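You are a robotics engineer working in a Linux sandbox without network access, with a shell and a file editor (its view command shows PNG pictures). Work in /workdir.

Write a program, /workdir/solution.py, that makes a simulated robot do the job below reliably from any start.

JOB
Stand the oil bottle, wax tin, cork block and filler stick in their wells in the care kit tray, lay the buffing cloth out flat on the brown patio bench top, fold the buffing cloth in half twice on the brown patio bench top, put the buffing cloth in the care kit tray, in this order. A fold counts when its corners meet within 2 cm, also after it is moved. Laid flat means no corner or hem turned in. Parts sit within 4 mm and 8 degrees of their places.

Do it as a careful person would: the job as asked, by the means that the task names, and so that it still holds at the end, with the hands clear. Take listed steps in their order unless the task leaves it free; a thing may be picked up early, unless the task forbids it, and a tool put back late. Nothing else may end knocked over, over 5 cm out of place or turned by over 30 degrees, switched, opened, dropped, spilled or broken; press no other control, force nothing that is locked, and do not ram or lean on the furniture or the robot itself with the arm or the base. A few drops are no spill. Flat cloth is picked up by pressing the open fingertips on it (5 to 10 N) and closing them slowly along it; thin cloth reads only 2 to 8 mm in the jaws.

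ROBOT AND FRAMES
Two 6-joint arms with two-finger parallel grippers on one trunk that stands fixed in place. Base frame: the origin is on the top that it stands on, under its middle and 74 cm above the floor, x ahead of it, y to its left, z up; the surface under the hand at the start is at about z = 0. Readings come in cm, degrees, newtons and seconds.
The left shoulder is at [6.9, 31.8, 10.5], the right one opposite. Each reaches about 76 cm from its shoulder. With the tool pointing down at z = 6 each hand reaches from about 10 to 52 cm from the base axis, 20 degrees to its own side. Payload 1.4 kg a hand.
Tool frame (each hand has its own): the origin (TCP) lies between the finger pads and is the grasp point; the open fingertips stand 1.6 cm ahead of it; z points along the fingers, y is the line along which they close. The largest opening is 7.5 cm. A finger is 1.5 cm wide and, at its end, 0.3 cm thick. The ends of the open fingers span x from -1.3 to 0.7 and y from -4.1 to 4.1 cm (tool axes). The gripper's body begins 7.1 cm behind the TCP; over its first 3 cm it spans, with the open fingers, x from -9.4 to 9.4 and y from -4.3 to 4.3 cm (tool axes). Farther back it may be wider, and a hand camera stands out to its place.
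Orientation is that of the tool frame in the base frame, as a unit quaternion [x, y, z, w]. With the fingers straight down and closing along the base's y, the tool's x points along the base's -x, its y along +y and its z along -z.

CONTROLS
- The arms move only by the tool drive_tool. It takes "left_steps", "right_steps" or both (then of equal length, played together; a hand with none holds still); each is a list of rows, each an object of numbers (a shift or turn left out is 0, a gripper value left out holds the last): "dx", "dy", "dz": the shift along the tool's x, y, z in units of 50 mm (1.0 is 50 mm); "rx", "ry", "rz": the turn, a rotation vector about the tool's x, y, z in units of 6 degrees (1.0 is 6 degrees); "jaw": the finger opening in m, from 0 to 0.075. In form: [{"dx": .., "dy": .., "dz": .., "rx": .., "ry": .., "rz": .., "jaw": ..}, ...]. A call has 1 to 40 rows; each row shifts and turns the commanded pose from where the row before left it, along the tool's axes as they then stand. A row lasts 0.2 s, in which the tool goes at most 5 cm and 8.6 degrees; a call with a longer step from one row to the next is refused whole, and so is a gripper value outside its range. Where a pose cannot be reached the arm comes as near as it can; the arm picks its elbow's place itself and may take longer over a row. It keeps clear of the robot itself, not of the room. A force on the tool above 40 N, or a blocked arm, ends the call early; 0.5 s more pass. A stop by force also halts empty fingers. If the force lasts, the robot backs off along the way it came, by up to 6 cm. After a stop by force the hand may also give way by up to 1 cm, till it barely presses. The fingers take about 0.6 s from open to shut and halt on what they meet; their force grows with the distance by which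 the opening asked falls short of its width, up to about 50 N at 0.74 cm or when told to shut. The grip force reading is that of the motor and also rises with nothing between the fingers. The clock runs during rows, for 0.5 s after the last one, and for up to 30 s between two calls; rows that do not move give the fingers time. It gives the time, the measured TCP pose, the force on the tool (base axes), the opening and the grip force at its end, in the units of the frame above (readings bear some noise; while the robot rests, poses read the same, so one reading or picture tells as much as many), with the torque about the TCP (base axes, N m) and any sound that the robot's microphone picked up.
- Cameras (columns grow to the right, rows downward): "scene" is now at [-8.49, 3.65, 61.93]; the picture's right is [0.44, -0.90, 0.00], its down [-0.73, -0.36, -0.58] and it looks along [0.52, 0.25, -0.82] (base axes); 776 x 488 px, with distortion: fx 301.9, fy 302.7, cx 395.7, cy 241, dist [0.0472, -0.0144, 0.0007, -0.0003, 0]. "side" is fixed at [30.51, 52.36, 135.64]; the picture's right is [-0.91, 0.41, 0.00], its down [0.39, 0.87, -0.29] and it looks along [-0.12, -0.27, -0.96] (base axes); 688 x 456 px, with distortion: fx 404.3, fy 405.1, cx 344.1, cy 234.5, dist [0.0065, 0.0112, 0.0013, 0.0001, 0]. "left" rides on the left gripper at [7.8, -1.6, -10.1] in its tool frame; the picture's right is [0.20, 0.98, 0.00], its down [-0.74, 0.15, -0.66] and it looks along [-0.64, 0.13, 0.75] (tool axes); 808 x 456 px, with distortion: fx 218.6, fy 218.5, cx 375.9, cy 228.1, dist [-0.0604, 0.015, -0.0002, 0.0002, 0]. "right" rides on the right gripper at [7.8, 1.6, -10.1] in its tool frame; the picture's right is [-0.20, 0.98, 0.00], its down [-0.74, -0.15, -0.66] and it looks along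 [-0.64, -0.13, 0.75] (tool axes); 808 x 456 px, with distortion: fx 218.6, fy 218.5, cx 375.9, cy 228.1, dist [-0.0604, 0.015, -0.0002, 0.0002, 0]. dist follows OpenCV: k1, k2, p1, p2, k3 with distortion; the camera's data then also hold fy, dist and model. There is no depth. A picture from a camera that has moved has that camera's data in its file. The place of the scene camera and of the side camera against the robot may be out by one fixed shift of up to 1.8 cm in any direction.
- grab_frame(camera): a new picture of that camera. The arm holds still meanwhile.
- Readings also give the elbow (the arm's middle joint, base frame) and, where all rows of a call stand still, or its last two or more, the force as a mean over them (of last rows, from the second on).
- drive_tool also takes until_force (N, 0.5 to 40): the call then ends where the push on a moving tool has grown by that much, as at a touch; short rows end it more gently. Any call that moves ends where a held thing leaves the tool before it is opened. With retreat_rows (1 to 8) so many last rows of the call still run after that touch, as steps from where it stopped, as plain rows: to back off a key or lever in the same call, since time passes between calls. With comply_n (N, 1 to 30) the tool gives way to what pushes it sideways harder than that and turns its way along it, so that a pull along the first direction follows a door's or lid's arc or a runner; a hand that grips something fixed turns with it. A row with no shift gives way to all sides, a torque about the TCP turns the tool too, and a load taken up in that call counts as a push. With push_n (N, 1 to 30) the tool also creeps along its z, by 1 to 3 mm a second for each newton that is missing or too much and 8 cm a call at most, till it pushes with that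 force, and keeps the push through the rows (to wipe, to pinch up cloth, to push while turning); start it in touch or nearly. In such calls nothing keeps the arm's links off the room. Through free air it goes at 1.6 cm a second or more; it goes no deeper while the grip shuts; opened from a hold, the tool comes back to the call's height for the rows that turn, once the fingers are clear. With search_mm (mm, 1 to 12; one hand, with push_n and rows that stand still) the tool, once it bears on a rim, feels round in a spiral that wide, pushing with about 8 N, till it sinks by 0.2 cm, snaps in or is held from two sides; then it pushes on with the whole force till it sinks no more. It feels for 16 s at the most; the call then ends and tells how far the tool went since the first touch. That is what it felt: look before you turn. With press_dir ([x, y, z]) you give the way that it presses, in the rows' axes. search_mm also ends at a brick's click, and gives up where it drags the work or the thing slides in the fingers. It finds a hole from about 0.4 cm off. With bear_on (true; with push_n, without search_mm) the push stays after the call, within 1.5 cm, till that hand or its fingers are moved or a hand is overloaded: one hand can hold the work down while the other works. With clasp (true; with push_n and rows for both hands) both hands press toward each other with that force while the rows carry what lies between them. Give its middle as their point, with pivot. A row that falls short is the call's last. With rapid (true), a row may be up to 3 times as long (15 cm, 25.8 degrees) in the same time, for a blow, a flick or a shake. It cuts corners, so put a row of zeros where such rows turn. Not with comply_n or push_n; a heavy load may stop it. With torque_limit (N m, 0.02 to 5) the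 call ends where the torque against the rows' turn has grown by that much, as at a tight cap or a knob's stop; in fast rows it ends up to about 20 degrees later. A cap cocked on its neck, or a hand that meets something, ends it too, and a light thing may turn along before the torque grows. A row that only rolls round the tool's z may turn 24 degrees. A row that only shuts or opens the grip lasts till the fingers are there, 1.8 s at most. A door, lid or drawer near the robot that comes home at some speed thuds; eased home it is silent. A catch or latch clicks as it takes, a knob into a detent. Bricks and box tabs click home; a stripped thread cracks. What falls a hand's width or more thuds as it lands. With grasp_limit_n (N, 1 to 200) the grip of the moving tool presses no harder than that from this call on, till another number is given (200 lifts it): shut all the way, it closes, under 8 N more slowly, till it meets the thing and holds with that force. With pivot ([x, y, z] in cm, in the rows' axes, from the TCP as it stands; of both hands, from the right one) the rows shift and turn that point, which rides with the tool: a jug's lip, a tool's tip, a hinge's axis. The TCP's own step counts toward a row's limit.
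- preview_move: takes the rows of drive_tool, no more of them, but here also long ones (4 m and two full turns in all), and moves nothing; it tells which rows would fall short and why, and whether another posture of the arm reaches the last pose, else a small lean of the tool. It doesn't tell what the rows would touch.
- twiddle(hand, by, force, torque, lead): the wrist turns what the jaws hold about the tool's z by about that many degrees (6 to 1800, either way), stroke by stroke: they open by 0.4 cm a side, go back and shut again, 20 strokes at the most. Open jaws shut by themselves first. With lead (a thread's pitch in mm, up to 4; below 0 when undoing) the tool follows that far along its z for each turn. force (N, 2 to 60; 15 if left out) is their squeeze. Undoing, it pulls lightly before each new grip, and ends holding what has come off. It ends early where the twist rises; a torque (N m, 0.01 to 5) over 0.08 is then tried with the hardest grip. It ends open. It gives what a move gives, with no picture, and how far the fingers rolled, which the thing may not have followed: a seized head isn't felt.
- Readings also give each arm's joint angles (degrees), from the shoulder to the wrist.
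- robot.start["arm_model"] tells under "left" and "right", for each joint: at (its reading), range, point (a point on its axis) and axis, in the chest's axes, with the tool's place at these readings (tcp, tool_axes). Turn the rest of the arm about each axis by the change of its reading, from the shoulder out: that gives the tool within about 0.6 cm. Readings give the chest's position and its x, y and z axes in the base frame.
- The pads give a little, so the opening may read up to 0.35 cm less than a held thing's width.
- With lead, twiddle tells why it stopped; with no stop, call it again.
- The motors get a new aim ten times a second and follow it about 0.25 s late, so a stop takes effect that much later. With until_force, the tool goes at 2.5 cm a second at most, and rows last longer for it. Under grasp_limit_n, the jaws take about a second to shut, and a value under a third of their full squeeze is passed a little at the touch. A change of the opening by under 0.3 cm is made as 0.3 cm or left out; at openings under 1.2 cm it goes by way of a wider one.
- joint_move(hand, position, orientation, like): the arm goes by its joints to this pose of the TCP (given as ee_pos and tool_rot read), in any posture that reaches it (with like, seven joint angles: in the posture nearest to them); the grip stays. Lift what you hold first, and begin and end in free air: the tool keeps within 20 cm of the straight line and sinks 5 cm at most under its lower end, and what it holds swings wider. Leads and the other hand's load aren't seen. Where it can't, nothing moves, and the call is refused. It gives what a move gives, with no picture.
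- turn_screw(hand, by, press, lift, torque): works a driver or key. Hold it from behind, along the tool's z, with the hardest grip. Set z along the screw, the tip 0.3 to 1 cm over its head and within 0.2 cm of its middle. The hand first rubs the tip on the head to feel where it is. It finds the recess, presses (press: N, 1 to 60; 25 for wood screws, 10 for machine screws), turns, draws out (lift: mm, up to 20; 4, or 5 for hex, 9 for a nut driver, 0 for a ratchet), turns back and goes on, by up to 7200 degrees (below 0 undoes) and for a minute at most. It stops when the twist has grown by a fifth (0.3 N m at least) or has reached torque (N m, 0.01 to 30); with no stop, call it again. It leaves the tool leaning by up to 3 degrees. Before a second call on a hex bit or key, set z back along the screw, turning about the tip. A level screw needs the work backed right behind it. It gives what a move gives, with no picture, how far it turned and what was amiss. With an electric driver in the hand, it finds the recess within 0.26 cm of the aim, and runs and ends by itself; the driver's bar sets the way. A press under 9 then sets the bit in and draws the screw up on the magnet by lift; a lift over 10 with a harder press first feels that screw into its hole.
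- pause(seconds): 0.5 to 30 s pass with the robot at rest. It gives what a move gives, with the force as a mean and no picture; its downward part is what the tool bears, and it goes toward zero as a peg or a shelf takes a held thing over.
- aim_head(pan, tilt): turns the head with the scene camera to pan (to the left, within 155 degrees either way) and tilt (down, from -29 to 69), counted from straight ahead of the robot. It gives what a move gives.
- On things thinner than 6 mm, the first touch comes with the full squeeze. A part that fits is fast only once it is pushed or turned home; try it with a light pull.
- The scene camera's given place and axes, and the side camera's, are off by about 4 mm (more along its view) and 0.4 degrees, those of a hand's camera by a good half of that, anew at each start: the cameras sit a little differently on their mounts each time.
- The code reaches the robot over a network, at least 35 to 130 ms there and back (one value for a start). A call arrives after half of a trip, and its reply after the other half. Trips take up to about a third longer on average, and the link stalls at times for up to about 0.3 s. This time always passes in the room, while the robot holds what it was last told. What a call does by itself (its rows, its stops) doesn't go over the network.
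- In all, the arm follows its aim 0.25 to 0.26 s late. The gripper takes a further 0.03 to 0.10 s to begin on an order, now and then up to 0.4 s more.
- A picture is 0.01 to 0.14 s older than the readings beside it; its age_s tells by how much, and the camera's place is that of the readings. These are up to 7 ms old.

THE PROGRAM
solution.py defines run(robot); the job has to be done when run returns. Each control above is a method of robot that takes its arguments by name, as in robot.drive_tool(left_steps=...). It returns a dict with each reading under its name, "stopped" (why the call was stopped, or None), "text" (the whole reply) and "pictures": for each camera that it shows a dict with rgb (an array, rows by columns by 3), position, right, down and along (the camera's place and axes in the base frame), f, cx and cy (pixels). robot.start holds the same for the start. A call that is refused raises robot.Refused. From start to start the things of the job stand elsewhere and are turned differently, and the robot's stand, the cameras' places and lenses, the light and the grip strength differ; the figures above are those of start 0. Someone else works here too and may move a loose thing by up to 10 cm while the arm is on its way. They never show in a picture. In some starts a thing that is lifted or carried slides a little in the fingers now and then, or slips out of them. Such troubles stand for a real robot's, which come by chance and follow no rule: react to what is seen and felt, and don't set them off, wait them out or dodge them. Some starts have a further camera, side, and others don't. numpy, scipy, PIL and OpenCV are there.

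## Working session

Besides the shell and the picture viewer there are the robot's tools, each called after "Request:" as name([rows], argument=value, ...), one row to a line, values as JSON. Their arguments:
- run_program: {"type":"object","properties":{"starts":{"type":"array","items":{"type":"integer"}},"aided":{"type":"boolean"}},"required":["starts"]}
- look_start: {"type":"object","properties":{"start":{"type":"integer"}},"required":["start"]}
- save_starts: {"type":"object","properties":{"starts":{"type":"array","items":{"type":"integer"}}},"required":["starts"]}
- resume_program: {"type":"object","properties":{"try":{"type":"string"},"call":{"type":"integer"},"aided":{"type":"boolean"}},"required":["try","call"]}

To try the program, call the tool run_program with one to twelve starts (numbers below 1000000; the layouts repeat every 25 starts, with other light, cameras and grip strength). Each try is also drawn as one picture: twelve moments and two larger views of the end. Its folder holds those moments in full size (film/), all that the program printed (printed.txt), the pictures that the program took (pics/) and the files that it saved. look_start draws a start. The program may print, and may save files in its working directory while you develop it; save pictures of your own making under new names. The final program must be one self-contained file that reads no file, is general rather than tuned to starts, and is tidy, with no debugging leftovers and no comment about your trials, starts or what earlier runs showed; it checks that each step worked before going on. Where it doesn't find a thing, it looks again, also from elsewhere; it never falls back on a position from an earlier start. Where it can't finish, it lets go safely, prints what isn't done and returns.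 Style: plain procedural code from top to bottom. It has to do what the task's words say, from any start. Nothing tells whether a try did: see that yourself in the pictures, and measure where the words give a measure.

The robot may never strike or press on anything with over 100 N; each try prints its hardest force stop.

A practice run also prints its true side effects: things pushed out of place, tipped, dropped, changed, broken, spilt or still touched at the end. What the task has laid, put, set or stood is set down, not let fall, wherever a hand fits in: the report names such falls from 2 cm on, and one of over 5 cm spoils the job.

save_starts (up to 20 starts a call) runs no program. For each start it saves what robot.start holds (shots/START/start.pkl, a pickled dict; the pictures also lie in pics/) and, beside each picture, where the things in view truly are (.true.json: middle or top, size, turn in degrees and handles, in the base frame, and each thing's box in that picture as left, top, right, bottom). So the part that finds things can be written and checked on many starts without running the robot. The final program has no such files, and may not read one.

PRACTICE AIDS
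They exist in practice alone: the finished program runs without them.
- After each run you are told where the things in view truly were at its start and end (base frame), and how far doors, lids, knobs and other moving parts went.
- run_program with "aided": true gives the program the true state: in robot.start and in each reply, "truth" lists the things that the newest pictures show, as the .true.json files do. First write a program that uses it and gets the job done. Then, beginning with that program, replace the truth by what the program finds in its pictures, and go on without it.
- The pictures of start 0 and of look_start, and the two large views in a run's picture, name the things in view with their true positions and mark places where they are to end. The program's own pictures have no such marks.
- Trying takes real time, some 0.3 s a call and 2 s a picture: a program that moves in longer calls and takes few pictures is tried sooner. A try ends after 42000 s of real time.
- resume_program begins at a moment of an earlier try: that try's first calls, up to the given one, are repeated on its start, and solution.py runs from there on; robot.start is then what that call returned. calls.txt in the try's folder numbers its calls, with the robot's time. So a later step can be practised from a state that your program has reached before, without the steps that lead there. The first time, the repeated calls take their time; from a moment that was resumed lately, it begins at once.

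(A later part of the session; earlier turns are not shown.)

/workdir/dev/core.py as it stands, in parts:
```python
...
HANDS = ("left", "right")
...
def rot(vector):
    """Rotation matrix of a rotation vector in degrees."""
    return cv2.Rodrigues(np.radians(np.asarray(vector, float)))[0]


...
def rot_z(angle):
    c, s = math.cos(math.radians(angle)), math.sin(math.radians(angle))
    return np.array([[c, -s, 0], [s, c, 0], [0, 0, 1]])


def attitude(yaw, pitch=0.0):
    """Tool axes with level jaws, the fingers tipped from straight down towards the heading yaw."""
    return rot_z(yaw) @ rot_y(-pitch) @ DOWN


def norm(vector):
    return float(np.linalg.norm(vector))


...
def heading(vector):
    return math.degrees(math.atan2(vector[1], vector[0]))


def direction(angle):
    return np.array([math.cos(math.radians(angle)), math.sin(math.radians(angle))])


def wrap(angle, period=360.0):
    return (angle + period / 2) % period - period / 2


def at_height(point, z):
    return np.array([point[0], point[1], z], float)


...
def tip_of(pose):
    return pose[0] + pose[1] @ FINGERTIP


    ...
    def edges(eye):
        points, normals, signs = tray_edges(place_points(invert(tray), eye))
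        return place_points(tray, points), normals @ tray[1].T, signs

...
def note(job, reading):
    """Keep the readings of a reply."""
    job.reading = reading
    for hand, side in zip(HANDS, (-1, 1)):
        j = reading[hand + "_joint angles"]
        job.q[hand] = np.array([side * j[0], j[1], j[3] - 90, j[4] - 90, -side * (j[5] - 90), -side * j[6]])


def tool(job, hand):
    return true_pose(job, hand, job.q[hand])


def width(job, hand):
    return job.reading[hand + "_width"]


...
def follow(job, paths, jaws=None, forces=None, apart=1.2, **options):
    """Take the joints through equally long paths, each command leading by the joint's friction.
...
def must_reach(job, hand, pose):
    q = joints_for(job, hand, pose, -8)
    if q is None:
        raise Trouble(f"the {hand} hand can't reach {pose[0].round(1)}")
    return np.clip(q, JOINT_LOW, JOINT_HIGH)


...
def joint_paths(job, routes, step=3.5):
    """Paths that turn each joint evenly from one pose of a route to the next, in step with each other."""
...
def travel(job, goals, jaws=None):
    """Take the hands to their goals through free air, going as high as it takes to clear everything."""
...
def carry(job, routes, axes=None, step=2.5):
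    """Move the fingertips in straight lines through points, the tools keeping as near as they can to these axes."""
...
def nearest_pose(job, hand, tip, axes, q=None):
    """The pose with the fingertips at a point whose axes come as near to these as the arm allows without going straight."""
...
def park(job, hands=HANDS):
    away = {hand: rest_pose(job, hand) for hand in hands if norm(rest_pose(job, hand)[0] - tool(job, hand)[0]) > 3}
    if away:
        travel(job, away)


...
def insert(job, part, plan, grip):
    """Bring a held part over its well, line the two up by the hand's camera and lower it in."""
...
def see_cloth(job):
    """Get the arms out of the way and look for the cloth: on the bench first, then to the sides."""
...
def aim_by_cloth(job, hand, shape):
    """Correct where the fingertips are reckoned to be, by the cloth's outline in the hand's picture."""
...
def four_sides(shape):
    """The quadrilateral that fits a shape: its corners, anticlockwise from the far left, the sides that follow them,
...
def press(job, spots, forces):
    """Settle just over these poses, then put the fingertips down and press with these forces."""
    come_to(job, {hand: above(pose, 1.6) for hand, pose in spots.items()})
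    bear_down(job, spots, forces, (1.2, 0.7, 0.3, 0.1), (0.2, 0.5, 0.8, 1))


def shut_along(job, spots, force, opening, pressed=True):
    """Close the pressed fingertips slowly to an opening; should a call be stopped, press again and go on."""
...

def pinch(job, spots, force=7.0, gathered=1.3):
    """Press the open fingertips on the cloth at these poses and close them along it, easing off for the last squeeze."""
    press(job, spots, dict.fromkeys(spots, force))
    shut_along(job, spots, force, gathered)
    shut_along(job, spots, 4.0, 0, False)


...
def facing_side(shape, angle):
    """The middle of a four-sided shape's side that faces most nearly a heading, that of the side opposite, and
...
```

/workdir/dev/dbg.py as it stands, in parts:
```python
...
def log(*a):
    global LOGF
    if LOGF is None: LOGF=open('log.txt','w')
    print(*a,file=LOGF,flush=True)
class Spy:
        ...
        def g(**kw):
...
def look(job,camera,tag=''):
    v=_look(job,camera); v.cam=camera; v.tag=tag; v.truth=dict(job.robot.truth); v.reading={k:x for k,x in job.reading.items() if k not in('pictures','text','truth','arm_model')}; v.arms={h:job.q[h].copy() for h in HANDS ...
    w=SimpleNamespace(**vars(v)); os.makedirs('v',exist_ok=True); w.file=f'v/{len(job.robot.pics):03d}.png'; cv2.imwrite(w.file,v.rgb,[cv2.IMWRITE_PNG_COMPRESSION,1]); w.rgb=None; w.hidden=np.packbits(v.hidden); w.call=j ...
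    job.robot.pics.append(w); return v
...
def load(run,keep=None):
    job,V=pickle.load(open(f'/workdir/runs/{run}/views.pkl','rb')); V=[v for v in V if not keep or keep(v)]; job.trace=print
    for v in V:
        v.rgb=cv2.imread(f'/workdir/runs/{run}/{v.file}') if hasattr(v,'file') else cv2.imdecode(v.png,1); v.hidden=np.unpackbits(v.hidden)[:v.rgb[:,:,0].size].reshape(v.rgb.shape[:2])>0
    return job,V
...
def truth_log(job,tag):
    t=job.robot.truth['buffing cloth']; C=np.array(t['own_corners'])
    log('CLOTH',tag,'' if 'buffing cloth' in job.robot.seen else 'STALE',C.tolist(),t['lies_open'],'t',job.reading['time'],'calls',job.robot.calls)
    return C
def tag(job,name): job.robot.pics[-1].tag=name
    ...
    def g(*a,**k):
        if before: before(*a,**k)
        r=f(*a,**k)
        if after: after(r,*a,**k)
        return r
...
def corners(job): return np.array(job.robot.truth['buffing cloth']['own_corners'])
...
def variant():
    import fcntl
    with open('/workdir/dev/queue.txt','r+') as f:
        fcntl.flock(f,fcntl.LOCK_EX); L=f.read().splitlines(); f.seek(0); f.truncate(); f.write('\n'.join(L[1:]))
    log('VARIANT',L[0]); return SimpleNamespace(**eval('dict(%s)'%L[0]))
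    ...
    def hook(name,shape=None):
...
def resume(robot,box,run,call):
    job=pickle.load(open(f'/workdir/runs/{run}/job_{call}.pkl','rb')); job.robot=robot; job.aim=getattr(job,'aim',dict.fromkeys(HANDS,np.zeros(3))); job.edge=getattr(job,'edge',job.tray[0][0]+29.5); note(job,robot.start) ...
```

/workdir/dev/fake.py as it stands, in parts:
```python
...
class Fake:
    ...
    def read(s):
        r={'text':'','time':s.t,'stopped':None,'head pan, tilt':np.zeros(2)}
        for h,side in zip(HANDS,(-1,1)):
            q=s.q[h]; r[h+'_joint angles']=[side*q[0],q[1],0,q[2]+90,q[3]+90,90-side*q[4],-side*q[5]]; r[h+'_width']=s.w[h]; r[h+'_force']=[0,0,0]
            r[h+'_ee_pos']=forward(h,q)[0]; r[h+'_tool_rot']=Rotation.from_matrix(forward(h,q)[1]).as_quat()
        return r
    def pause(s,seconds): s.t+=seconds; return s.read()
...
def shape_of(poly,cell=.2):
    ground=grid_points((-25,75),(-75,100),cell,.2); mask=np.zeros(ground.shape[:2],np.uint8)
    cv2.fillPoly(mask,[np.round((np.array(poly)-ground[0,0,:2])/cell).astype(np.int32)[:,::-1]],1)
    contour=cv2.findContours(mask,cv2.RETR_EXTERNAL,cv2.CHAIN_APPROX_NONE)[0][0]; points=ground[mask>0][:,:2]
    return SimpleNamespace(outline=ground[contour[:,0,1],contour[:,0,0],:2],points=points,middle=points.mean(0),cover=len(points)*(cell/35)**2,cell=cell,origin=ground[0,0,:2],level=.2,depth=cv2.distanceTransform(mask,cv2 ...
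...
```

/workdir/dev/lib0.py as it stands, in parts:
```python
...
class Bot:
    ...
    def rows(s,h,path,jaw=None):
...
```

```bash
cd /workdir && cat > dev/sum2.py <<'EOF'
import sys,glob,re
for f in sorted(glob.glob(f'/workdir/runs/{sys.argv[1]}*/log.txt')):
    L=open(f).read().splitlines(); out=[]
    for l in L:
        if l.startswith('DONE filler'): out.append('parts@'+l.split()[3])
        elif l.startswith('@'):
            w=l.split(); name=w[1]
            if name in('flat','turned','moved'):
                s=('' if name=='flat' else name)+w[7]
                m=re.search(r'gaps \[(.*?)\] shear (\S+)',l)
                if m and float(w[7])>.9: g=[float(x) for x in m[1].split()]; s+=f'(g{g.index(max(g))}={max(g)},s{m[2]})'
                out.append(s)
            elif name in('fold','squared','stow'):
                p=[float(x) for x in re.search(r'pairs \[(.*?)\]',l)[1].split()]
                out.append(f'{name.upper()}[{w[3]}]'+(f'{p[0]}/{p[1]}' if p[5]>25 else f'{p[5]}'))
        elif l.startswith('lay '): out.append('OUT' if 'True' in l else 'IN')
        elif l.startswith('turn'): out.append(l.replace(' ','_').upper())
        elif l.startswith('TROUBLE') or l.startswith('Stopped'): out.append('!<'+re.sub(r'stopped in row \d+ ','',l[8:])[:48]+'>')
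        elif 'Error' in l: out.append(l)
    print('==',f.split('/')[-2],' '.join(out))
EOF
python3 dev/sum2.py 153
```

```text
== 153_start161 parts@326.6 0.21 0.26 OUT 0.37 IN 0.92(g1=26.0,s6.4) OUT 0.87 IN !<the fingers don't get hold of the cloth> 0.88 IN 0.82 !<(right hand): the held thing left the tool; the > 0.2 IN 0.68 OUT 0.82 IN 0.98(g0=0.9,s0.4) FOLD[515]0.1/1.0 FOLD[523]0.2/0.9 FOLD[565]1.8 SQUARED[587]1.8 SQUARED[607]2.7 STOW[622]2.1 STOW[630]1.9 STOW[638]1.9 STOW[647]1.9 STOW[656]1.9 STOW[668]1.0
== 153_start162 parts@319.7 0.21 0.31 IN 0.51 OUT 0.51 IN 0.46 OUT 0.9 IN 0.93(g3=0.8,s-0.4) OUT 0.92(g3=1.3,s-0.3) IN 0.98(g1=2.2,s1.8) 0.88 OUT 0.9 TURN_TUCK turned0.79 IN 0.74 OUT 0.82 IN 0.98(g1=1.6,s0.5) 0.91(g1=0.8,s-2.8) !<the left hand can't get down at [44.  -4.5]> 0.91(g1=0.8,s-2.8) !<the left hand can't get down at [44.  -4.5]> 0.91(g1=0.8,s-2.8) !<the left hand can't get down at [44.  -4.5]> 0.91(g1=0.8,s-2.7) !<the left hand can't get down at [44.  -4.5]> 0.91(g1=0.8,s-2.7) OUT 0.91(g1=17.5,s0.4) IN 0.86     if name=='flat' and job.reading['time']>LIMIT[0]: log(s); raise KeyError('time') KeyError: 'time'
== 153_start163 parts@268.4 0.2 0.24 OUT 0.5 IN 0.99(g3=0.7,s0.2) FOLD[272]0.4/1.6 FOLD[280]0.4/1.6 FOLD[323]3.3 SQUARED[347]3.2 SQUARED[367]3.1 STOW[382]3.2 STOW[395]3.3 STOW[408]3.5 STOW[420]3.6 STOW[432]3.6 !<the fingers don't get hold of the folded cloth> STOW[443]3.6 !<the fingers don't get hold of the folded cloth> STOW[456]3.6
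== 153_start164 parts@290.5 0.21 0.33 OUT 0.39 OUT !<the right hand can't reach [ 55.1 -27.6   4. ]> 0.39 OUT !<the fingers don't get hold of the cloth> 0.43 IN 0.96(g1=3.5,s2.9) TURN_TUCK turned0.8 IN 0.97(g1=3.0,s2.6) TURN_TUCK turned0.92(g0=3.3,s-3.2) IN 0.99(g0=1.0,s-0.4) 1.0(g0=1.0,s-0.3) FOLD[401]0.7/1.2 FOLD[409]0.7/1.3 !<(left hand): the held thing left the tool; the c> 0.46 IN !<(left hand): the force on the tool passed its li> 0.47 IN 0.47 OUT 0.4 TURN_ROUND 0.41 IN 0.96(g2=1.3,s-1.2) 0.97(g2=1.2,s-0.5) 0.97(g2=1.2,s-0.4) FOLD[584]0.5/1.4 FOLD[592]0.4/1.3 !<the cloth isn't held by its middle> 0.32     if name=='flat' and job.reading['time']>LIMIT[0]: log(s); raise KeyError('time') KeyError: 'time'
== 153_start165 parts@262.2 0.23 0.32 OUT 0.67 IN 0.9 0.9 0.91(g3=1.3,s0.0) 0.91(g3=1.2,s0.2) 0.9 0.91(g3=1.3,s-0.1) IN 0.89 OUT 0.95(g3=2.6,s-1.3) 0.98(g2=1.9,s-2.4) 0.99(g2=1.3,s-1.7) TURN_TUCK turned0.76 IN 0.9 OUT 0.86 IN 0.9 0.9 0.9 0.9 0.9 0.9 OUT !<left hand out of reach, approached as far as the> 0.88 0.85 OUT 0.86 IN 0.86 OUT !<(left hand): the held thing left the tool; the c> 0.17 0.14     if name=='flat' and job.reading['time']>LIMIT[0]: log(s); raise KeyError('time') KeyError: 'time'
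== 153_start166 parts@262.9 0.23 0.35 OUT 0.78 IN 0.97(g1=1.8,s2.4) 0.91(g1=2.0,s-1.5) 0.9 TURN_TUCK turned0.83 IN 0.99(g2=1.0,s0.3) FOLD[326]0.8/1.4 FOLD[334]0.7/1.3 FOLD[373]3.9 SQUARED[398]3.1 SQUARED[422]3.3 STOW[437]3.3 STOW[449]2.7 STOW[461]3.0 !<the fingers don't get hold of the folded cloth> STOW[472]3.0 !<the fingers don't get hold of the folded cloth> STOW[485]3.0 STOW[497]2.9 !<left hand out of reach, approached as far as the> !<the tray isn't in sight> !< the tray isn't in sight. Not done: put the clot>
== 153_start167 parts@261.0 0.25 0.23 OUT 0.59 IN 0.77 IN 0.71 OUT 0.95(g0=1.8,s-1.7) 0.97(g0=2.1,s-1.0) 0.96(g0=1.7,s0.2) IN 0.98(g0=0.8,s-0.7) 0.99(g0=0.7,s-0.6) 0.99(g0=0.8,s-0.6) 0.99(g0=0.8,s-0.6) FOLD[399]0.5/1.3 FOLD[407]0.4/1.3 !<the cloth isn't held by its middle> 0.32 IN 0.55 OUT 0.72 OUT 0.8 IN 0.9 OUT 0.94(g0=0.8,s-2.1) 0.96(g0=0.8,s-1.7) 0.97(g1=0.9,s-1.6) 0.97(g0=0.8,s-1.5) 0.97(g0=0.8,s-1.4)     if name=='flat' and job.reading['time']>LIMIT[0]: log(s); raise KeyError('time') KeyError: 'time'
== 153_start168 parts@288.3 0.21 0.32 IN !<the fingers don't get hold of the cloth> 0.32 OUT 0.44 IN 0.71 OUT 0.97(g1=0.6,s-0.6) 0.97(g0=0.6,s-0.5) 0.97(g1=0.6,s-0.2) FOLD[357]0.4/0.4 FOLD[365]0.4/0.4 FOLD[408]5.5 !<the fold has come out askew> 0.27 OUT 0.34 IN 0.35 OUT 0.69 IN 0.79 OUT 0.93(g2=1.0,s-1.8) 0.97(g2=0.7,s-0.2) !<the cloth isn't held by its middle> 0.65 OUT 0.96(g0=2.5,s-2.4) 0.93(g0=1.0,s1.3)     if name=='flat' and job.reading['time']>LIMIT[0]: log(s); raise KeyError('time') KeyError: 'time'
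== 153_start169 parts@296.7 0.22 0.33 OUT 0.39 IN 0.94(g1=22.6,s3.2) OUT 0.88 IN 0.93(g1=25.9,s5.5) OUT 0.88 IN 0.96(g1=0.7,s0.7) FOLD[371]1.7/3.2 FOLD[379]1.6/3.2 FOLD[387]1.6/3.2 !<the fingers don't get hold of the cloth's middle> 0.42 IN 0.51 OUT 0.95(g1=0.8,s-0.7) 0.95(g1=0.8,s-0.4) 0.95(g1=0.8,s-0.1) 0.95(g2=0.9,s-0.1) 0.96(g2=0.9,s-0.0) FOLD[529]0.3/0.5 FOLD[537]0.2/0.5 FOLD[578]0.8 SQUARED[599]0.8 SQUARED[617]1.0 STOW[632]0.8 STOW[641]0.8 STOW[650]0.8 STOW[662]4.3 !<the tray isn't in sight> !<the tray isn't in sight> STOW[682]6.5 !< the tray isn't in sight. Not done: put the clot>
== 153_start170 parts@223.7 0.2 0.29 IN 0.47 OUT 0.82 IN 0.96(g1=3.1,s2.2) TURN_TUCK turned0.84 IN 0.99(g3=1.0,s0.1) FOLD[300]0.4/0.5 FOLD[308]0.4/0.5 !<the fingers don't get hold of the cloth's middle> 0.42 IN 0.51 OUT 0.44 IN 0.87 OUT 0.97(g1=3.5,s1.6) TURN_TUCK turned0.88 IN 0.97(g1=3.1,s1.6) TURN_TUCK turned0.85 IN 0.88 OUT 0.95(g0=1.2,s0.3) FOLD[539]0.6/8.6 FOLD[547]0.6/8.6 !<the cloth isn't held by its middle> 0.33 IN 0.5     if name=='flat' and job.reading['time']>LIMIT[0]: log(s); raise KeyError('time') KeyError: 'time'
== 153_start171 !<the wax tin isn't where it was> parts@336.7 0.24 0.41 OUT 0.52 IN 0.9 OUT !<(left hand): the force on the tool passed its li> 0.9 OUT 0.94(g1=4.8,s2.6) TURN_TUCK turned0.72 IN 0.95(g1=1.6,s-0.7) 0.97(g1=1.0,s-1.7) 0.97(g2=0.8,s-0.7) 0.97(g2=0.8,s-0.5) 0.97(g2=0.8,s-0.4) 0.96(g2=0.8,s-0.3) OUT 0.97(g0=0.6,s-1.0) 0.98(g2=0.6,s-0.2) FOLD[448]0.2/0.6 FOLD[456]0.2/0.7 FOLD[501]2.8 SQUARED[525]2.7 SQUARED[545]2.7 STOW[560]2.7 STOW[572]2.5 STOW[584]2.9 STOW[596]3.1 STOW[609]3.1 STOW[622]4.0 STOW[634]4.0 !< it doesn't stay in the bay. Not done: put the c>
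== 153_start172 parts@272.5 0.21 0.42 OUT 0.45 IN 0.97(g2=0.8,s0.9) 0.98(g2=0.8,s0.7) FOLD[283]0.8/11.2 FOLD[291]0.9/11.6 FOLD[332]2.5 SQUARED[355]2.5 SQUARED[372]2.5 STOW[387]2.4 STOW[400]5.4 STOW[412]5.4 STOW[425]5.3 !<the fingers don't get hold of the folded cloth> STOW[436]5.3 !<the fingers don't get hold of the folded cloth> STOW[447]5.2 !<the fingers don't get hold of the folded cloth> STOW[458]5.2 !<the fingers don't get hold of the folded cloth> !< the fingers don't get hold of the folded cloth.>
```

```bash
cd /workdir/dev && cat > t111.py <<'EOF'
import sys,glob,re,numpy as np
np.set_printoptions(precision=1,suppress=True,linewidth=200)
for f in sorted(glob.glob(f'/workdir/runs/{sys.argv[1]}*/log.txt')):
    L=open(f).read().splitlines(); o=None; name=f.split('/')[-2]
    for i,l in enumerate(L):
        if l.startswith('@'):
            w=l.split(); C=np.array(eval(L[i+1][4:])) if i+1<len(L) and L[i+1].startswith('   C') else None
            if C is None: continue
            op=float(w[7])
            if w[1]=='centred' and op<.6:
                X=np.array([np.cos(np.radians(25)),np.sin(np.radians(25)),0]); o=np.argsort(C@X); o=[*sorted(o[:2],key=lambda k:-C[k,2]),*sorted(o[2:],key=lambda k:C[k,2])]
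                X=C[o[2]]-C[o[1]]; X[2]=0; X/=np.linalg.norm(X); R=np.c_[X,[-X[1],X[0],0],[0,0,1]]; print('==',name,w[3],o)
            if w[1]=='flat': o=None
            if o is None: continue
            D=C[o]
            if w[1] in('centred','shut','tent'): print('  ',w[1].ljust(8),'top-bot near',(D[0]-D[1])@R,'far',(D[3]-D[2])@R,l[l.index(' w '):])
            elif w[1] in('hang','fold','squared'): print('  ',w[1].ljust(8),'A',D[0],'B C D',*(D[1:]-D[0]),'MAX',np.linalg.norm(D[:,None]-D,axis=-1).max().round(1))
        elif o is not None and (l.startswith('  tent') or l.startswith('TROUBLE') or l.startswith('STOPPED')): print('     ',l[:70])
        elif l.startswith('  centre') and o is None and i>2 and any('fold' in x for x in L[i-6:i]): print('     ',l)
EOF
python3 t111.py 153 | grep -v squared | cut -c1-150
```

```text
        centre left 20.6 18.0 -0.3
        centre right 17.5 18.9 -0.0
== 153_start161 530 [np.int64(3), np.int64(0), np.int64(1), np.int64(2)]
   centred  top-bot near [0.6 0.1 0.7] far [0.1 0.1 0.1]  w [7.4, 7.4]
      STOPPED drive_tool stopped in row 3 (right hand): the held thing left 
      STOPPED drive_tool stopped in row 4 (right hand): the held thing left 
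      STOPPED drive_tool stopped in row 3 (right hand): the held thing left 
   shut     top-bot near [ 1.5 -0.2  0.5] far [0.3 0.1 0.1]  w [0.3, 0.41]
        tent [[14.4, 13.0], [12.3, 11.8]]
   tent     top-bot near [ 1.6 -0.4  0.5] far [0.3 0.1 0.1]  w [0.3, 0.41]
   hang     A [ 63.1 -31.2   7.2] B C D [ 0.3  0.4 -1.6] [ 2.6  0.2 -0.8] [ 2.6 -0.7  0.2] MAX 3.1
   fold     A [ 40.  -30.1   0.1] B C D [1.7 0.6 0. ] [ 1.5 -0.3  0. ] [ 1.  -0.9  0.2] MAX 1.8
        centre left 19.3 18.7 -0.1
        centre right 17.4 19.1 -0.1
== 153_start163 287 [np.int64(2), np.int64(3), np.int64(0), np.int64(1)]
   centred  top-bot near [-0.3  0.1  0.2] far [-0.7  0.4  1.4]  w [7.39, 7.44]
      STOPPED drive_tool stopped in row 10 (left hand): the held thing left 
      STOPPED drive_tool stopped in row 1 (right hand): the held thing left 
      STOPPED drive_tool stopped in row 13 (right hand): the held thing left
   shut     top-bot near [-0.4 -0.1  0.2] far [-1.7  0.1  1.3]  w [0.34, 0.6]
        tent [[12.9, 12.7], [12.3, 12.5]]
   tent     top-bot near [-0.3  0.   0.2] far [-1.8 -0.2  1.3]  w [0.34, 0.41]
   hang     A [ 61.8 -30.7   5.5] B C D [1.5 0.3 0. ] [ 3.5  1.3 -1. ] [4.5 0.4 2. ] MAX 4.9
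   fold     A [ 40.7 -30.2   0.1] B C D [0.  0.4 0.5] [1.5 1.7 0.2] [-1.1  0.7  1.9] MAX 3.3
      STOPPED drive_tool stopped in row 7 (left hand): the held thing left t
      STOPPED drive_tool stopped in row 7 (left hand): the held thing left t
      TROUBLE the fingers don't get hold of the folded cloth
      STOPPED drive_tool stopped in row 2 (left hand): the force on the tool
      TROUBLE the fingers don't get hold of the folded cloth
        centre left 20.2 18.4 -0.1
        centre right 16.9 19.3 -0.1
== 153_start164 416 [np.int64(2), np.int64(1), np.int64(0), np.int64(3)]
   centred  top-bot near [-0.5  0.3  0.3] far [-0.8  0.9  0.5]  w [7.41, 7.41]
      STOPPED drive_tool stopped in row 8 (right hand): the held thing left 
      STOPPED drive_tool stopped in row 4 (left hand): the held thing left t
      TROUBLE stopped in row 4 (left hand): the held thing left the tool; th
        centre left 20.4 18.3 -0.3
        centre right 17.1 19.1 -0.2
== 153_start164 599 [np.int64(0), np.int64(1), np.int64(2), np.int64(3)]
   centred  top-bot near [-0.3  0.   0.2] far [-0.1  1.   0.9]  w [7.41, 7.41]
      STOPPED drive_tool stopped in row 3 (left hand): the held thing left t
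      STOPPED drive_tool stopped in row 7 (left hand): the held thing left t
      STOPPED drive_tool stopped in row 9 (right hand): the held thing left 
      STOPPED drive_tool stopped in row 4 (right hand): the held thing left 
   shut     top-bot near [-0.4 -0.1  0.2] far [-0.6  1.   1.4]  w [0.35, 0.37]
        tent [[12.1, 15.2], [10.4, 13.0]]
   tent     top-bot near [-0.3 -0.1  0.3] far [-0.5  0.8  0.8]  w [0.35, 0.35]
      TROUBLE the cloth isn't held by its middle
        centre left 19.8 18.8 -0.1
        centre right 17.2 19.5 0.1
== 153_start166 341 [np.int64(2), np.int64(1), np.int64(0), np.int64(3)]
   centred  top-bot near [ 0.  -0.2  0.7] far [-0.5  0.4  1.1]  w [7.45, 7.45]
      STOPPED drive_tool stopped in row 9 (left hand): the held thing left t
   shut     top-bot near [ 1.3 -0.8  0.7] far [-0.2  0.5  1.3]  w [0.32, 0.41]
        tent [[13.5, 12.7], [12.9, 11.8]]
   tent     top-bot near [ 1.1 -0.9  0.7] far [-0.3  0.6  1.3]  w [0.32, 0.41]
   hang     A [ 64.1 -32.8   7.4] B C D [ 0.6  1.2 -1.3] [ 2.3  2.4 -2.2] [ 2.7  2.7 -1.2] MAX 4.0
   fold     A [ 39.  -31.2   0.1] B C D [1.7 1.5 0.7] [2.9 2.5 0.5] [2.1 2.8 1.7] MAX 3.9
      TROUBLE the fingers don't get hold of the folded cloth
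      STOPPED drive_tool stopped in row 1 (left hand): the force on the tool
      TROUBLE the fingers don't get hold of the folded cloth
      TROUBLE left hand out of reach, approached as far as the arm can: row 
      TROUBLE the tray isn't in sight
        centre left 20.0 20.2 -1.0
        centre right 17.1 19.0 -0.2
== 153_start167 414 [np.int64(0), np.int64(1), np.int64(2), np.int64(3)]
   centred  top-bot near [-0.3  0.   0.3] far [-0.5  0.6  1.1]  w [7.43, 7.43]
      STOPPED drive_tool stopped in row 10 (right hand): the held thing left
      STOPPED drive_tool stopped in row 5 (right hand): the held thing left 
   shut     top-bot near [-0.3 -0.1  0.2] far [-1.6  0.   1.1]  w [0.36, 0.62]
        tent [[12.1, 13.1], [13.2, 11.0]]
   tent     top-bot near [-0.1 -0.1  0.2] far [-1.7 -0.   1.2]  w [0.36, 0.36]
      TROUBLE the cloth isn't held by its middle
        centre left 21.0 18.6 -0.2
        centre right 16.5 19.4 0.1
== 153_start168 372 [np.int64(2), np.int64(1), np.int64(0), np.int64(3)]
   centred  top-bot near [-0.3 -0.2  0.2] far [0.1 0.3 0.2]  w [7.41, 7.45]
      STOPPED drive_tool stopped in row 3 (right hand): the held thing left 
      STOPPED drive_tool stopped in row 2 (right hand): the held thing left 
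      STOPPED drive_tool stopped in row 5 (left hand): the held thing left t
   shut     top-bot near [-0.4 -0.   0.2] far [-0.4  0.2  0.2]  w [0.37, 0.54]
        tent [[12.7, 11.4], [11.6, 11.0]]
   tent     top-bot near [-0.3 -0.1  0.3] far [-0.4  0.2  0.2]  w [0.37, 0.44]
   hang     A [ 66.3 -33.4   8.2] B C D [ 0.2 -0.1  0.1] [ 0.6  3.8 -2.8] [ 0.7  3.8 -1.5] MAX 4.9
   fold     A [ 39.  -31.7   0.1] B C D [0.1 0.3 0.2] [2.7 4.8 0.3] [2.1 4.9 0.5] MAX 5.5
      TROUBLE the fold has come out askew
        centre left 19.4 18.2 0.0
        centre right 17.2 18.8 -0.1
== 153_start169 394 [np.int64(0), np.int64(1), np.int64(2), np.int64(3)]
   centred  top-bot near [1.2 0.1 1. ] far [0.7 2.6 1.7]  w [7.41, 7.45]
      STOPPED drive_tool stopped in row 10 (left hand): the held thing left 
   shut     top-bot near [0.7 0.2 1. ] far [0.7 3.5 1.7]  w [0.35, 0.17]
      TROUBLE the fingers don't get hold of the cloth's middle
        centre left 18.7 18.7 -0.3
        centre right 16.6 19.0 -0.0
== 153_start169 544 [np.int64(1), np.int64(0), np.int64(3), np.int64(2)]
   centred  top-bot near [0.4 0.  0.1] far [0.1 0.2 0.1]  w [7.41, 7.38]
      STOPPED drive_tool stopped in row 10 (left hand): the held thing left 
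      STOPPED drive_tool stopped in row 13 (right hand): the held thing left
   shut     top-bot near [0.4 0.  0.1] far [0.3 0.1 0.1]  w [0.35, 0.38]
        tent [[12.3, 13.4], [10.0, 11.1]]
   tent     top-bot near [0.4 0.2 0.1] far [0.3 0.2 0.1]  w [0.35, 0.38]
   hang     A [ 63.5 -30.6   7.1] B C D [ 0.7 -0.5 -0.1] [1.8 0.5 0.3] [ 1.8 -0.3  1.1] MAX 2.1
   fold     A [ 38.7 -30.6   0.1] B C D [ 0.3 -0.3  0.2] [0.3 0.  0.6] [0.3 0.  0.7] MAX 0.8
      TROUBLE the tray isn't in sight
      TROUBLE the tray isn't in sight
        centre left 19.0 19.0 -0.4
        centre right 17.0 18.7 -0.1
== 153_start170 315 [np.int64(0), np.int64(1), np.int64(2), np.int64(3)]
   centred  top-bot near [0.3 0.1 0.3] far [-0.4  0.3  0.2]  w [7.46, 7.44]
      STOPPED drive_tool stopped in row 3 (left hand): the held thing left t
   shut     top-bot near [0.3 0.2 0.2] far [-0.7  0.2  0.2]  w [0.31, 0.16]
      TROUBLE the fingers don't get hold of the cloth's middle
        centre left 19.0 19.2 -0.5
        centre right 17.0 18.8 -0.3
== 153_start170 554 [np.int64(3), np.int64(0), np.int64(1), np.int64(2)]
   centred  top-bot near [ 0.6 -0.2  0.1] far [ 4.2 -7.5  0. ]  w [7.41, 7.41]
      STOPPED drive_tool stopped in row 3 (left hand): the held thing left t
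   shut     top-bot near [ 4.3 -2.3 -0.5] far [ 2.8 -8.   0. ]  w [0.31, 0.47]
        tent [[13.3, 8.0], [11.9, 12.8]]
   tent     top-bot near [ 4.3 -2.7 -0.5] far [ 3.  -7.9 -0.1]  w [0.31, 0.44]
      TROUBLE the cloth isn't held by its middle
        centre left 19.6 18.9 0.0
        centre right 17.1 19.3 -0.1
== 153_start171 463 [np.int64(3), np.int64(2), np.int64(1), np.int64(0)]
   centred  top-bot near [-0.  -0.1  0.2] far [-0.6 -0.1  0.3]  w [7.42, 7.42]
      STOPPED drive_tool stopped in row 5 (right hand): the held thing left 
      STOPPED drive_tool stopped in row 1 (right hand): the held thing left 
      STOPPED drive_tool stopped in row 9 (right hand): the held thing left 
      STOPPED drive_tool stopped in row 3 (right hand): the held thing left 
   shut     top-bot near [ 0.3 -0.1  0.3] far [-0.9 -0.2  0.1]  w [0.28, 0.42]
        tent [[13.8, 13.6], [10.9, 11.5]]
   tent     top-bot near [ 0.5 -0.3  0.3] far [-0.9 -0.2  0.2]  w [0.28, 0.38]
   hang     A [ 67.1 -31.1   7.7] B C D [-0.5  0.6 -1.8] [-0.2  1.6 -1.1] [-0.1  0.3  0.8] MAX 2.6
   fold     A [ 40.9 -30.4   0.1] B C D [1.6 1.4 0.2] [1.6 2.3 0.5] [0.  0.8 0.6] MAX 2.8
        centre left 20.1 19.0 -0.1
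        centre right 17.2 19.0 -0.2
== 153_start172 298 [np.int64(1), np.int64(0), np.int64(3), np.int64(2)]
   centred  top-bot near [0.8 0.1 0.2] far [  5.5 -10.2   0. ]  w [7.39, 7.39]
      STOPPED drive_tool stopped in row 3 (right hand): the held thing left 
      STOPPED drive_tool stopped in row 13 (right hand): the held thing left
   shut     top-bot near [ 1.1 -0.3  0.2] far [  2.8 -10.8   0. ]  w [0.29, 0.44]
        tent [[12.4, 12.5], [11.6, 11.5]]
   tent     top-bot near [ 1.2 -0.3  0.1] far [  4.  -10.2  -0.2]  w [0.29, 0.44]
   hang     A [ 64.3 -29.8   7.2] B C D [-0.4  0.3 -1.6] [ 0.3  2.3 -1.3] [ 1.3  1.  -0.3] MAX 2.7
   fold     A [ 39.8 -29.9   0.2] B C D [ 1.9  0.4 -0.1] [1.9 1.6 0.1] [1.8 1.  0.3] MAX 2.5
      STOPPED drive_tool stopped in row 7 (left hand): the held thing left t
      STOPPED drive_tool stopped in row 7 (left hand): the held thing left t
      TROUBLE the fingers don't get hold of the folded cloth
      TROUBLE the fingers don't get hold of the folded cloth
      TROUBLE the fingers don't get hold of the folded cloth
      TROUBLE the fingers don't get hold of the folded cloth
```

```bash
cd /workdir/dev
cat > x_lib.py <<'EOF'
from dbg import *
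def scoop(job,edges,depth=4.6,thick=.3,force=7.,opening=6.0,rep=None,maxlean=12,lim=200,gath=1.3):
    """edges: hand -> (point on the edge (3d), heading the edge faces, pitch)"""
    def pose(h,op,z=.1):
        p,a,pitch=edges[h]; lean=min(maxlean,math.degrees(math.asin(min(1,thick/max(op,.1)))))
        tip=p+at_height((op/2-depth)*direction(a),z+thick/2)
        return nearest_pose(job,h,tip,rot(at_height(-lean*direction(a-90),0))@attitude(a-90,pitch),job.q[h])
    travel(job,{h:pose(h,opening,4) for h in edges},dict.fromkeys(edges,opening))
    if rep: rep('hover',lambda:None)
    press(job,{h:pose(h,opening,0) for h in edges},dict.fromkeys(edges,force))
    for _ in range(8):
        w=max(width(job,h) for h in edges); ops=np.linspace(w,gath,2+int(max(0,w-gath)/.45))[1:]
        try:
            follow(job,{h:[must_reach(job,h,pose(h,o)) for o in ops] for h in edges},dict.fromkeys(edges,ops),dict.fromkeys(edges,[force]*len(ops))); break
        except Trouble as t: pass
    if rep: rep('gathered',None)
    spots={h:pose(h,.6,0) for h in edges}
    shut_along(job,spots,4.,0,False)
    return spots
EOF
cat > x_g1.py <<'EOF'
import sys; sys.path.insert(0,'/workdir/dev')
from x_lib import *
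@guarded
def run(robot,box):
    v=variant(); g=lambda k,d:getattr(v,k,d); job=resume(robot,box,v.run,v.call)
    shape=see_cloth(job); fold,hems,angle=facing_side(shape,125)
    job.hook('fold',shape); C=corners(job); line=wrap(angle-180); X=direction(line+90)
    o=np.argsort(C[:,:2]@X); o=[*sorted(o[:2],key=lambda k:-C[k,2]),*sorted(o[2:],key=lambda k:C[k,2])]
    def rep(tag,after=None):
        if tag=='hover':
            note(job,job.robot.pause(seconds=.5))
            for h in HANDS: aim_by_cloth(job,h,shape)
        look(job,'scene',tag); C=corners(job)[o]; D=np.linalg.norm(C[:,None]-C,axis=-1)
        log(tag.ljust(8),'A',C[0],'B-A',(C[1]-C[0]).round(1),'C',C[2],'D-C',(C[3]-C[2]).round(1),'MAX',D.max().round(1),'w',[width(job,h) for h in HANDS],'tipR',tip_of(tool(job,'right')).round(1),'' if 'buffing cloth' in job.robot.seen else 'STALE')
        if g('pics',1): look(job,'right',tag)
        return C
    q=four_sides(shape); c=q.corners[np.argsort(q.corners@X)[2:]]; c=c[np.argsort(c@direction(line))]
    a=heading(c[1]-c[0])+90; inL,inR=g('inL',1.7),g('inR',2.1); depth=g('depth',4.6)
    E={'left':(at_height(c[0]+inL*direction(a-90)-.3*direction(a),0),a,g('pL',30)),'right':(at_height(c[1]-inR*direction(a-90)-.3*direction(a),g('zR',.3)),a,g('pR',-30))}
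    spots=scoop(job,E,depth,g('thick',.3),g('F',7.),g('op',6.0),rep); rep('shut')
    first=tip_of(spots['left'])[:2]; apart=norm((tip_of(spots['left'])-tip_of(spots['right']))[:2]); line=a-90
    base={h:attitude(-90,E[h][2]) for h in HANDS}
    def move(stops,step=2.5):
        routes={h:[] for h in HANDS}
        for (point,z,ang,lean,extra),h in itertools.product(stops,HANDS):
            tip=at_height(np.array(point)+(h=='right')*(apart+extra)*direction(ang),z)
            routes[h].append(nearest_pose(job,h,tip,rot(at_height(lean*direction(ang),0))@rot_z(ang+90)@base[h],must_reach(job,h,routes[h][-1]) if routes[h] else job.q[h]))
        follow(job,joint_paths(job,routes,step),apart=-1.5)
    ex=g('ex',.6); e=job.edge+1.5; lane=g('lane',-13); H=g('H',33)
    move([(first,5,line,0,.2)]); rep('lifted')
    move([(first+(-4,0),14,line*.6-36,10,ex),((48,-7),26,-90,45,ex),((54,-6),H,-90,70,ex),((e,-6),H,-90,80,ex)]); note(job,job.robot.pause(seconds=1.5)); rep('hang')
    move([((e,-9),20,-90,65,ex),((e,lane),11,-90,60,ex)]); rep('low')
    xt=g('xt',51); zd=g('zd',9)
    move([((e-5.5,lane),10,-90,55,ex),((e-22,lane),zd,-90,g('ld',30),ex),((xt-17.3-g('back',9),lane),zd,-90,g('ld',30),ex)]); C=rep('in')
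    T=C[:2,:2].mean(0); tipR=tip_of(tool(job,'right'))[:2]; u=np.array([1.,0]); 
    def at(s,z,lean,T): return (T+s*u+np.array([0,inR-.3+apart]),z,-90,lean,.3)
    x0=tipR[0]-T[0]
    move([at(s,z,l,T) for s,z,l in (((x0-17.3)/2,g('top',12.5)-1,15),(-17.3,g('top',12.5),10),(-12,10,5),(-8,6.5,0))],2); C=rep('over')
    T=C[:2,:2].mean(0); s=-depth+g('r',.8)+.3
    move([at(s-1,3.5,0,T),at(s,g('zp',1.3),0,T)],1); rep('placed')
    ops=np.linspace(1.3,g('rel',6.),6); P={h:tool(job,h) for h in HANDS}
    follow(job,{h:[must_reach(job,h,nearest_pose(job,h,tip_of(P[h])+at_height((o_/2-.3)*u,0),P[h][1],job.q[h])) for o_ in ops] for h in HANDS},dict.fromkeys(HANDS,ops),apart=-1.5); rep('opened')
    carry(job,{h:[tip_of(tool(job,h))+(0,s,5),tip_of(tool(job,h))+(0,4*s,9)] for h,s in zip(HANDS,(1,-1))},step=2); rep('off')
    shape=see_cloth(job); job.hook('fold',shape); C=rep('end')
    p=at_height(C[:,:2].mean(0)+(-6,-5),2.5); travel(job,{'right':nearest_pose(job,'right',p,attitude(70,25),job.q['right'])},{'right':7.5}); note(job,job.robot.pause(seconds=.5)); look(job,'right','side')
EOF
cat > t112.py <<'EOF'
from fake import *
import x_lib,x_g1,traceback
def rect(c,a,l,b): return [np.array(c)+sx*b/2*direction(a)+sy*l/2*direction(a+90) for sx,sy in ((1,1),(-1,1),(-1,-1),(1,-1))]
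job=pickle.load(open('/workdir/runs/125_start130/job_7.pkl','rb')); job.trace=print; job.hook=lambda *a:None; job.aim={h:np.zeros(3) for h in HANDS}; print(job.tray[0],job.edge); f=Fake(job); f.Refused=KeyError; f.seen=['buffing cloth']
R_=rect((37,-21),-65,35.5,18); s=shape_of(R_); CC=[np.array([[*R_[0],0],[*R_[0],.2],[*R_[3],0],[*R_[3],.2]])]
def lg(*a):
    if f.rows: R=np.concatenate(f.rows); print(a[0],'gap',R[:,6].min().round(1),'clear',R[:,7:9].min(0).round(1),'tilt',R[:,9:].max(0).round(),R[-1,:6].round(1)); f.rows.clear()
    if a[0].startswith('low'): CC[0]=np.array([[51,-29,0.]]*4)
    if a[0]=='FAILED': print(a[1])
dbg.log=lg; dbg.dump=lambda j:None
for m in (x_lib,x_g1): m.log=lg; m.look=lambda *a:None; m.see_cloth=lambda j:(park(j),s)[1]; m.resume=lambda *a:job; m.corners=lambda j:CC[0]; m.aim_by_cloth=lambda *a:0; m.variant=lambda:SimpleNamespace(**eval('dict(run=0,call=0,%s)'%(sys.argv[1] if sys.argv[1:] else '')))
dbg.Spy=lambda r:r
x_g1.run(f)
EOF
python3 t112.py
```

```text
[32.99 16.91  0.  ] 62.48857213208198
hover    gap 8.0 clear [1.4 6.2] tilt [35. 29.] [ 48.2  -7.7   4.2  54.2 -20.5   4.4]
  press gap 8.1 clear [-0.2 -0.1] tilt [30. 27.] [ 46.4  -5.8  -3.5  53.5 -21.7  -2.6]
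gathered gap 8.9 clear [-0.3 -0. ] tilt [26. 23.] [ 44.7  -6.8  -3.3  51.6 -22.7  -2.4]
shut     gap 8.7 clear [-0.   1.5] tilt [30. 24.] [ 45.   -7.8  -1.8  51.5 -22.3  -1.1]
lifted   gap 8.4 clear [0.1 2. ] tilt [30. 28.] [ 45.8  -8.9   5.   51.8 -21.8   5. ]
hang     gap 8.5 clear [4.7 7.8] tilt [81. 81.] [ 64.   -6.   33.   64.  -20.7  33. ]
low      gap 9.7 clear [10.1  8.2] tilt [81. 81.] [ 64.  -13.   11.   64.  -27.7  11. ]
in       gap 9.9 clear [4.6 2.1] tilt [64. 64.] [ 24.7 -13.    9.   24.7 -27.7   9. ]
over     gap 9.6 clear [4.4 3. ] tilt [40. 40.] [ 43.  -13.1   6.5  43.  -27.5   6.5]
placed   gap 10.3 clear [3.5 3.3] tilt [35. 30.] [ 47.5 -13.1   1.3  47.5 -27.5   1.3]
opened   gap 10.8 clear [2.8 3.3] tilt [38. 30.] [ 50.2 -13.1   1.3  50.2 -27.5   1.3]
off      gap 11.5 clear [1.1 3.9] tilt [41. 30.] [ 50.2  -9.1  10.3  50.2 -31.5  10.3]
end      gap 19.0 clear [ 1.7 13.1] tilt [43. 30.] [ 23.6  55.2  22.6  16.5 -58.9  22.6]
```

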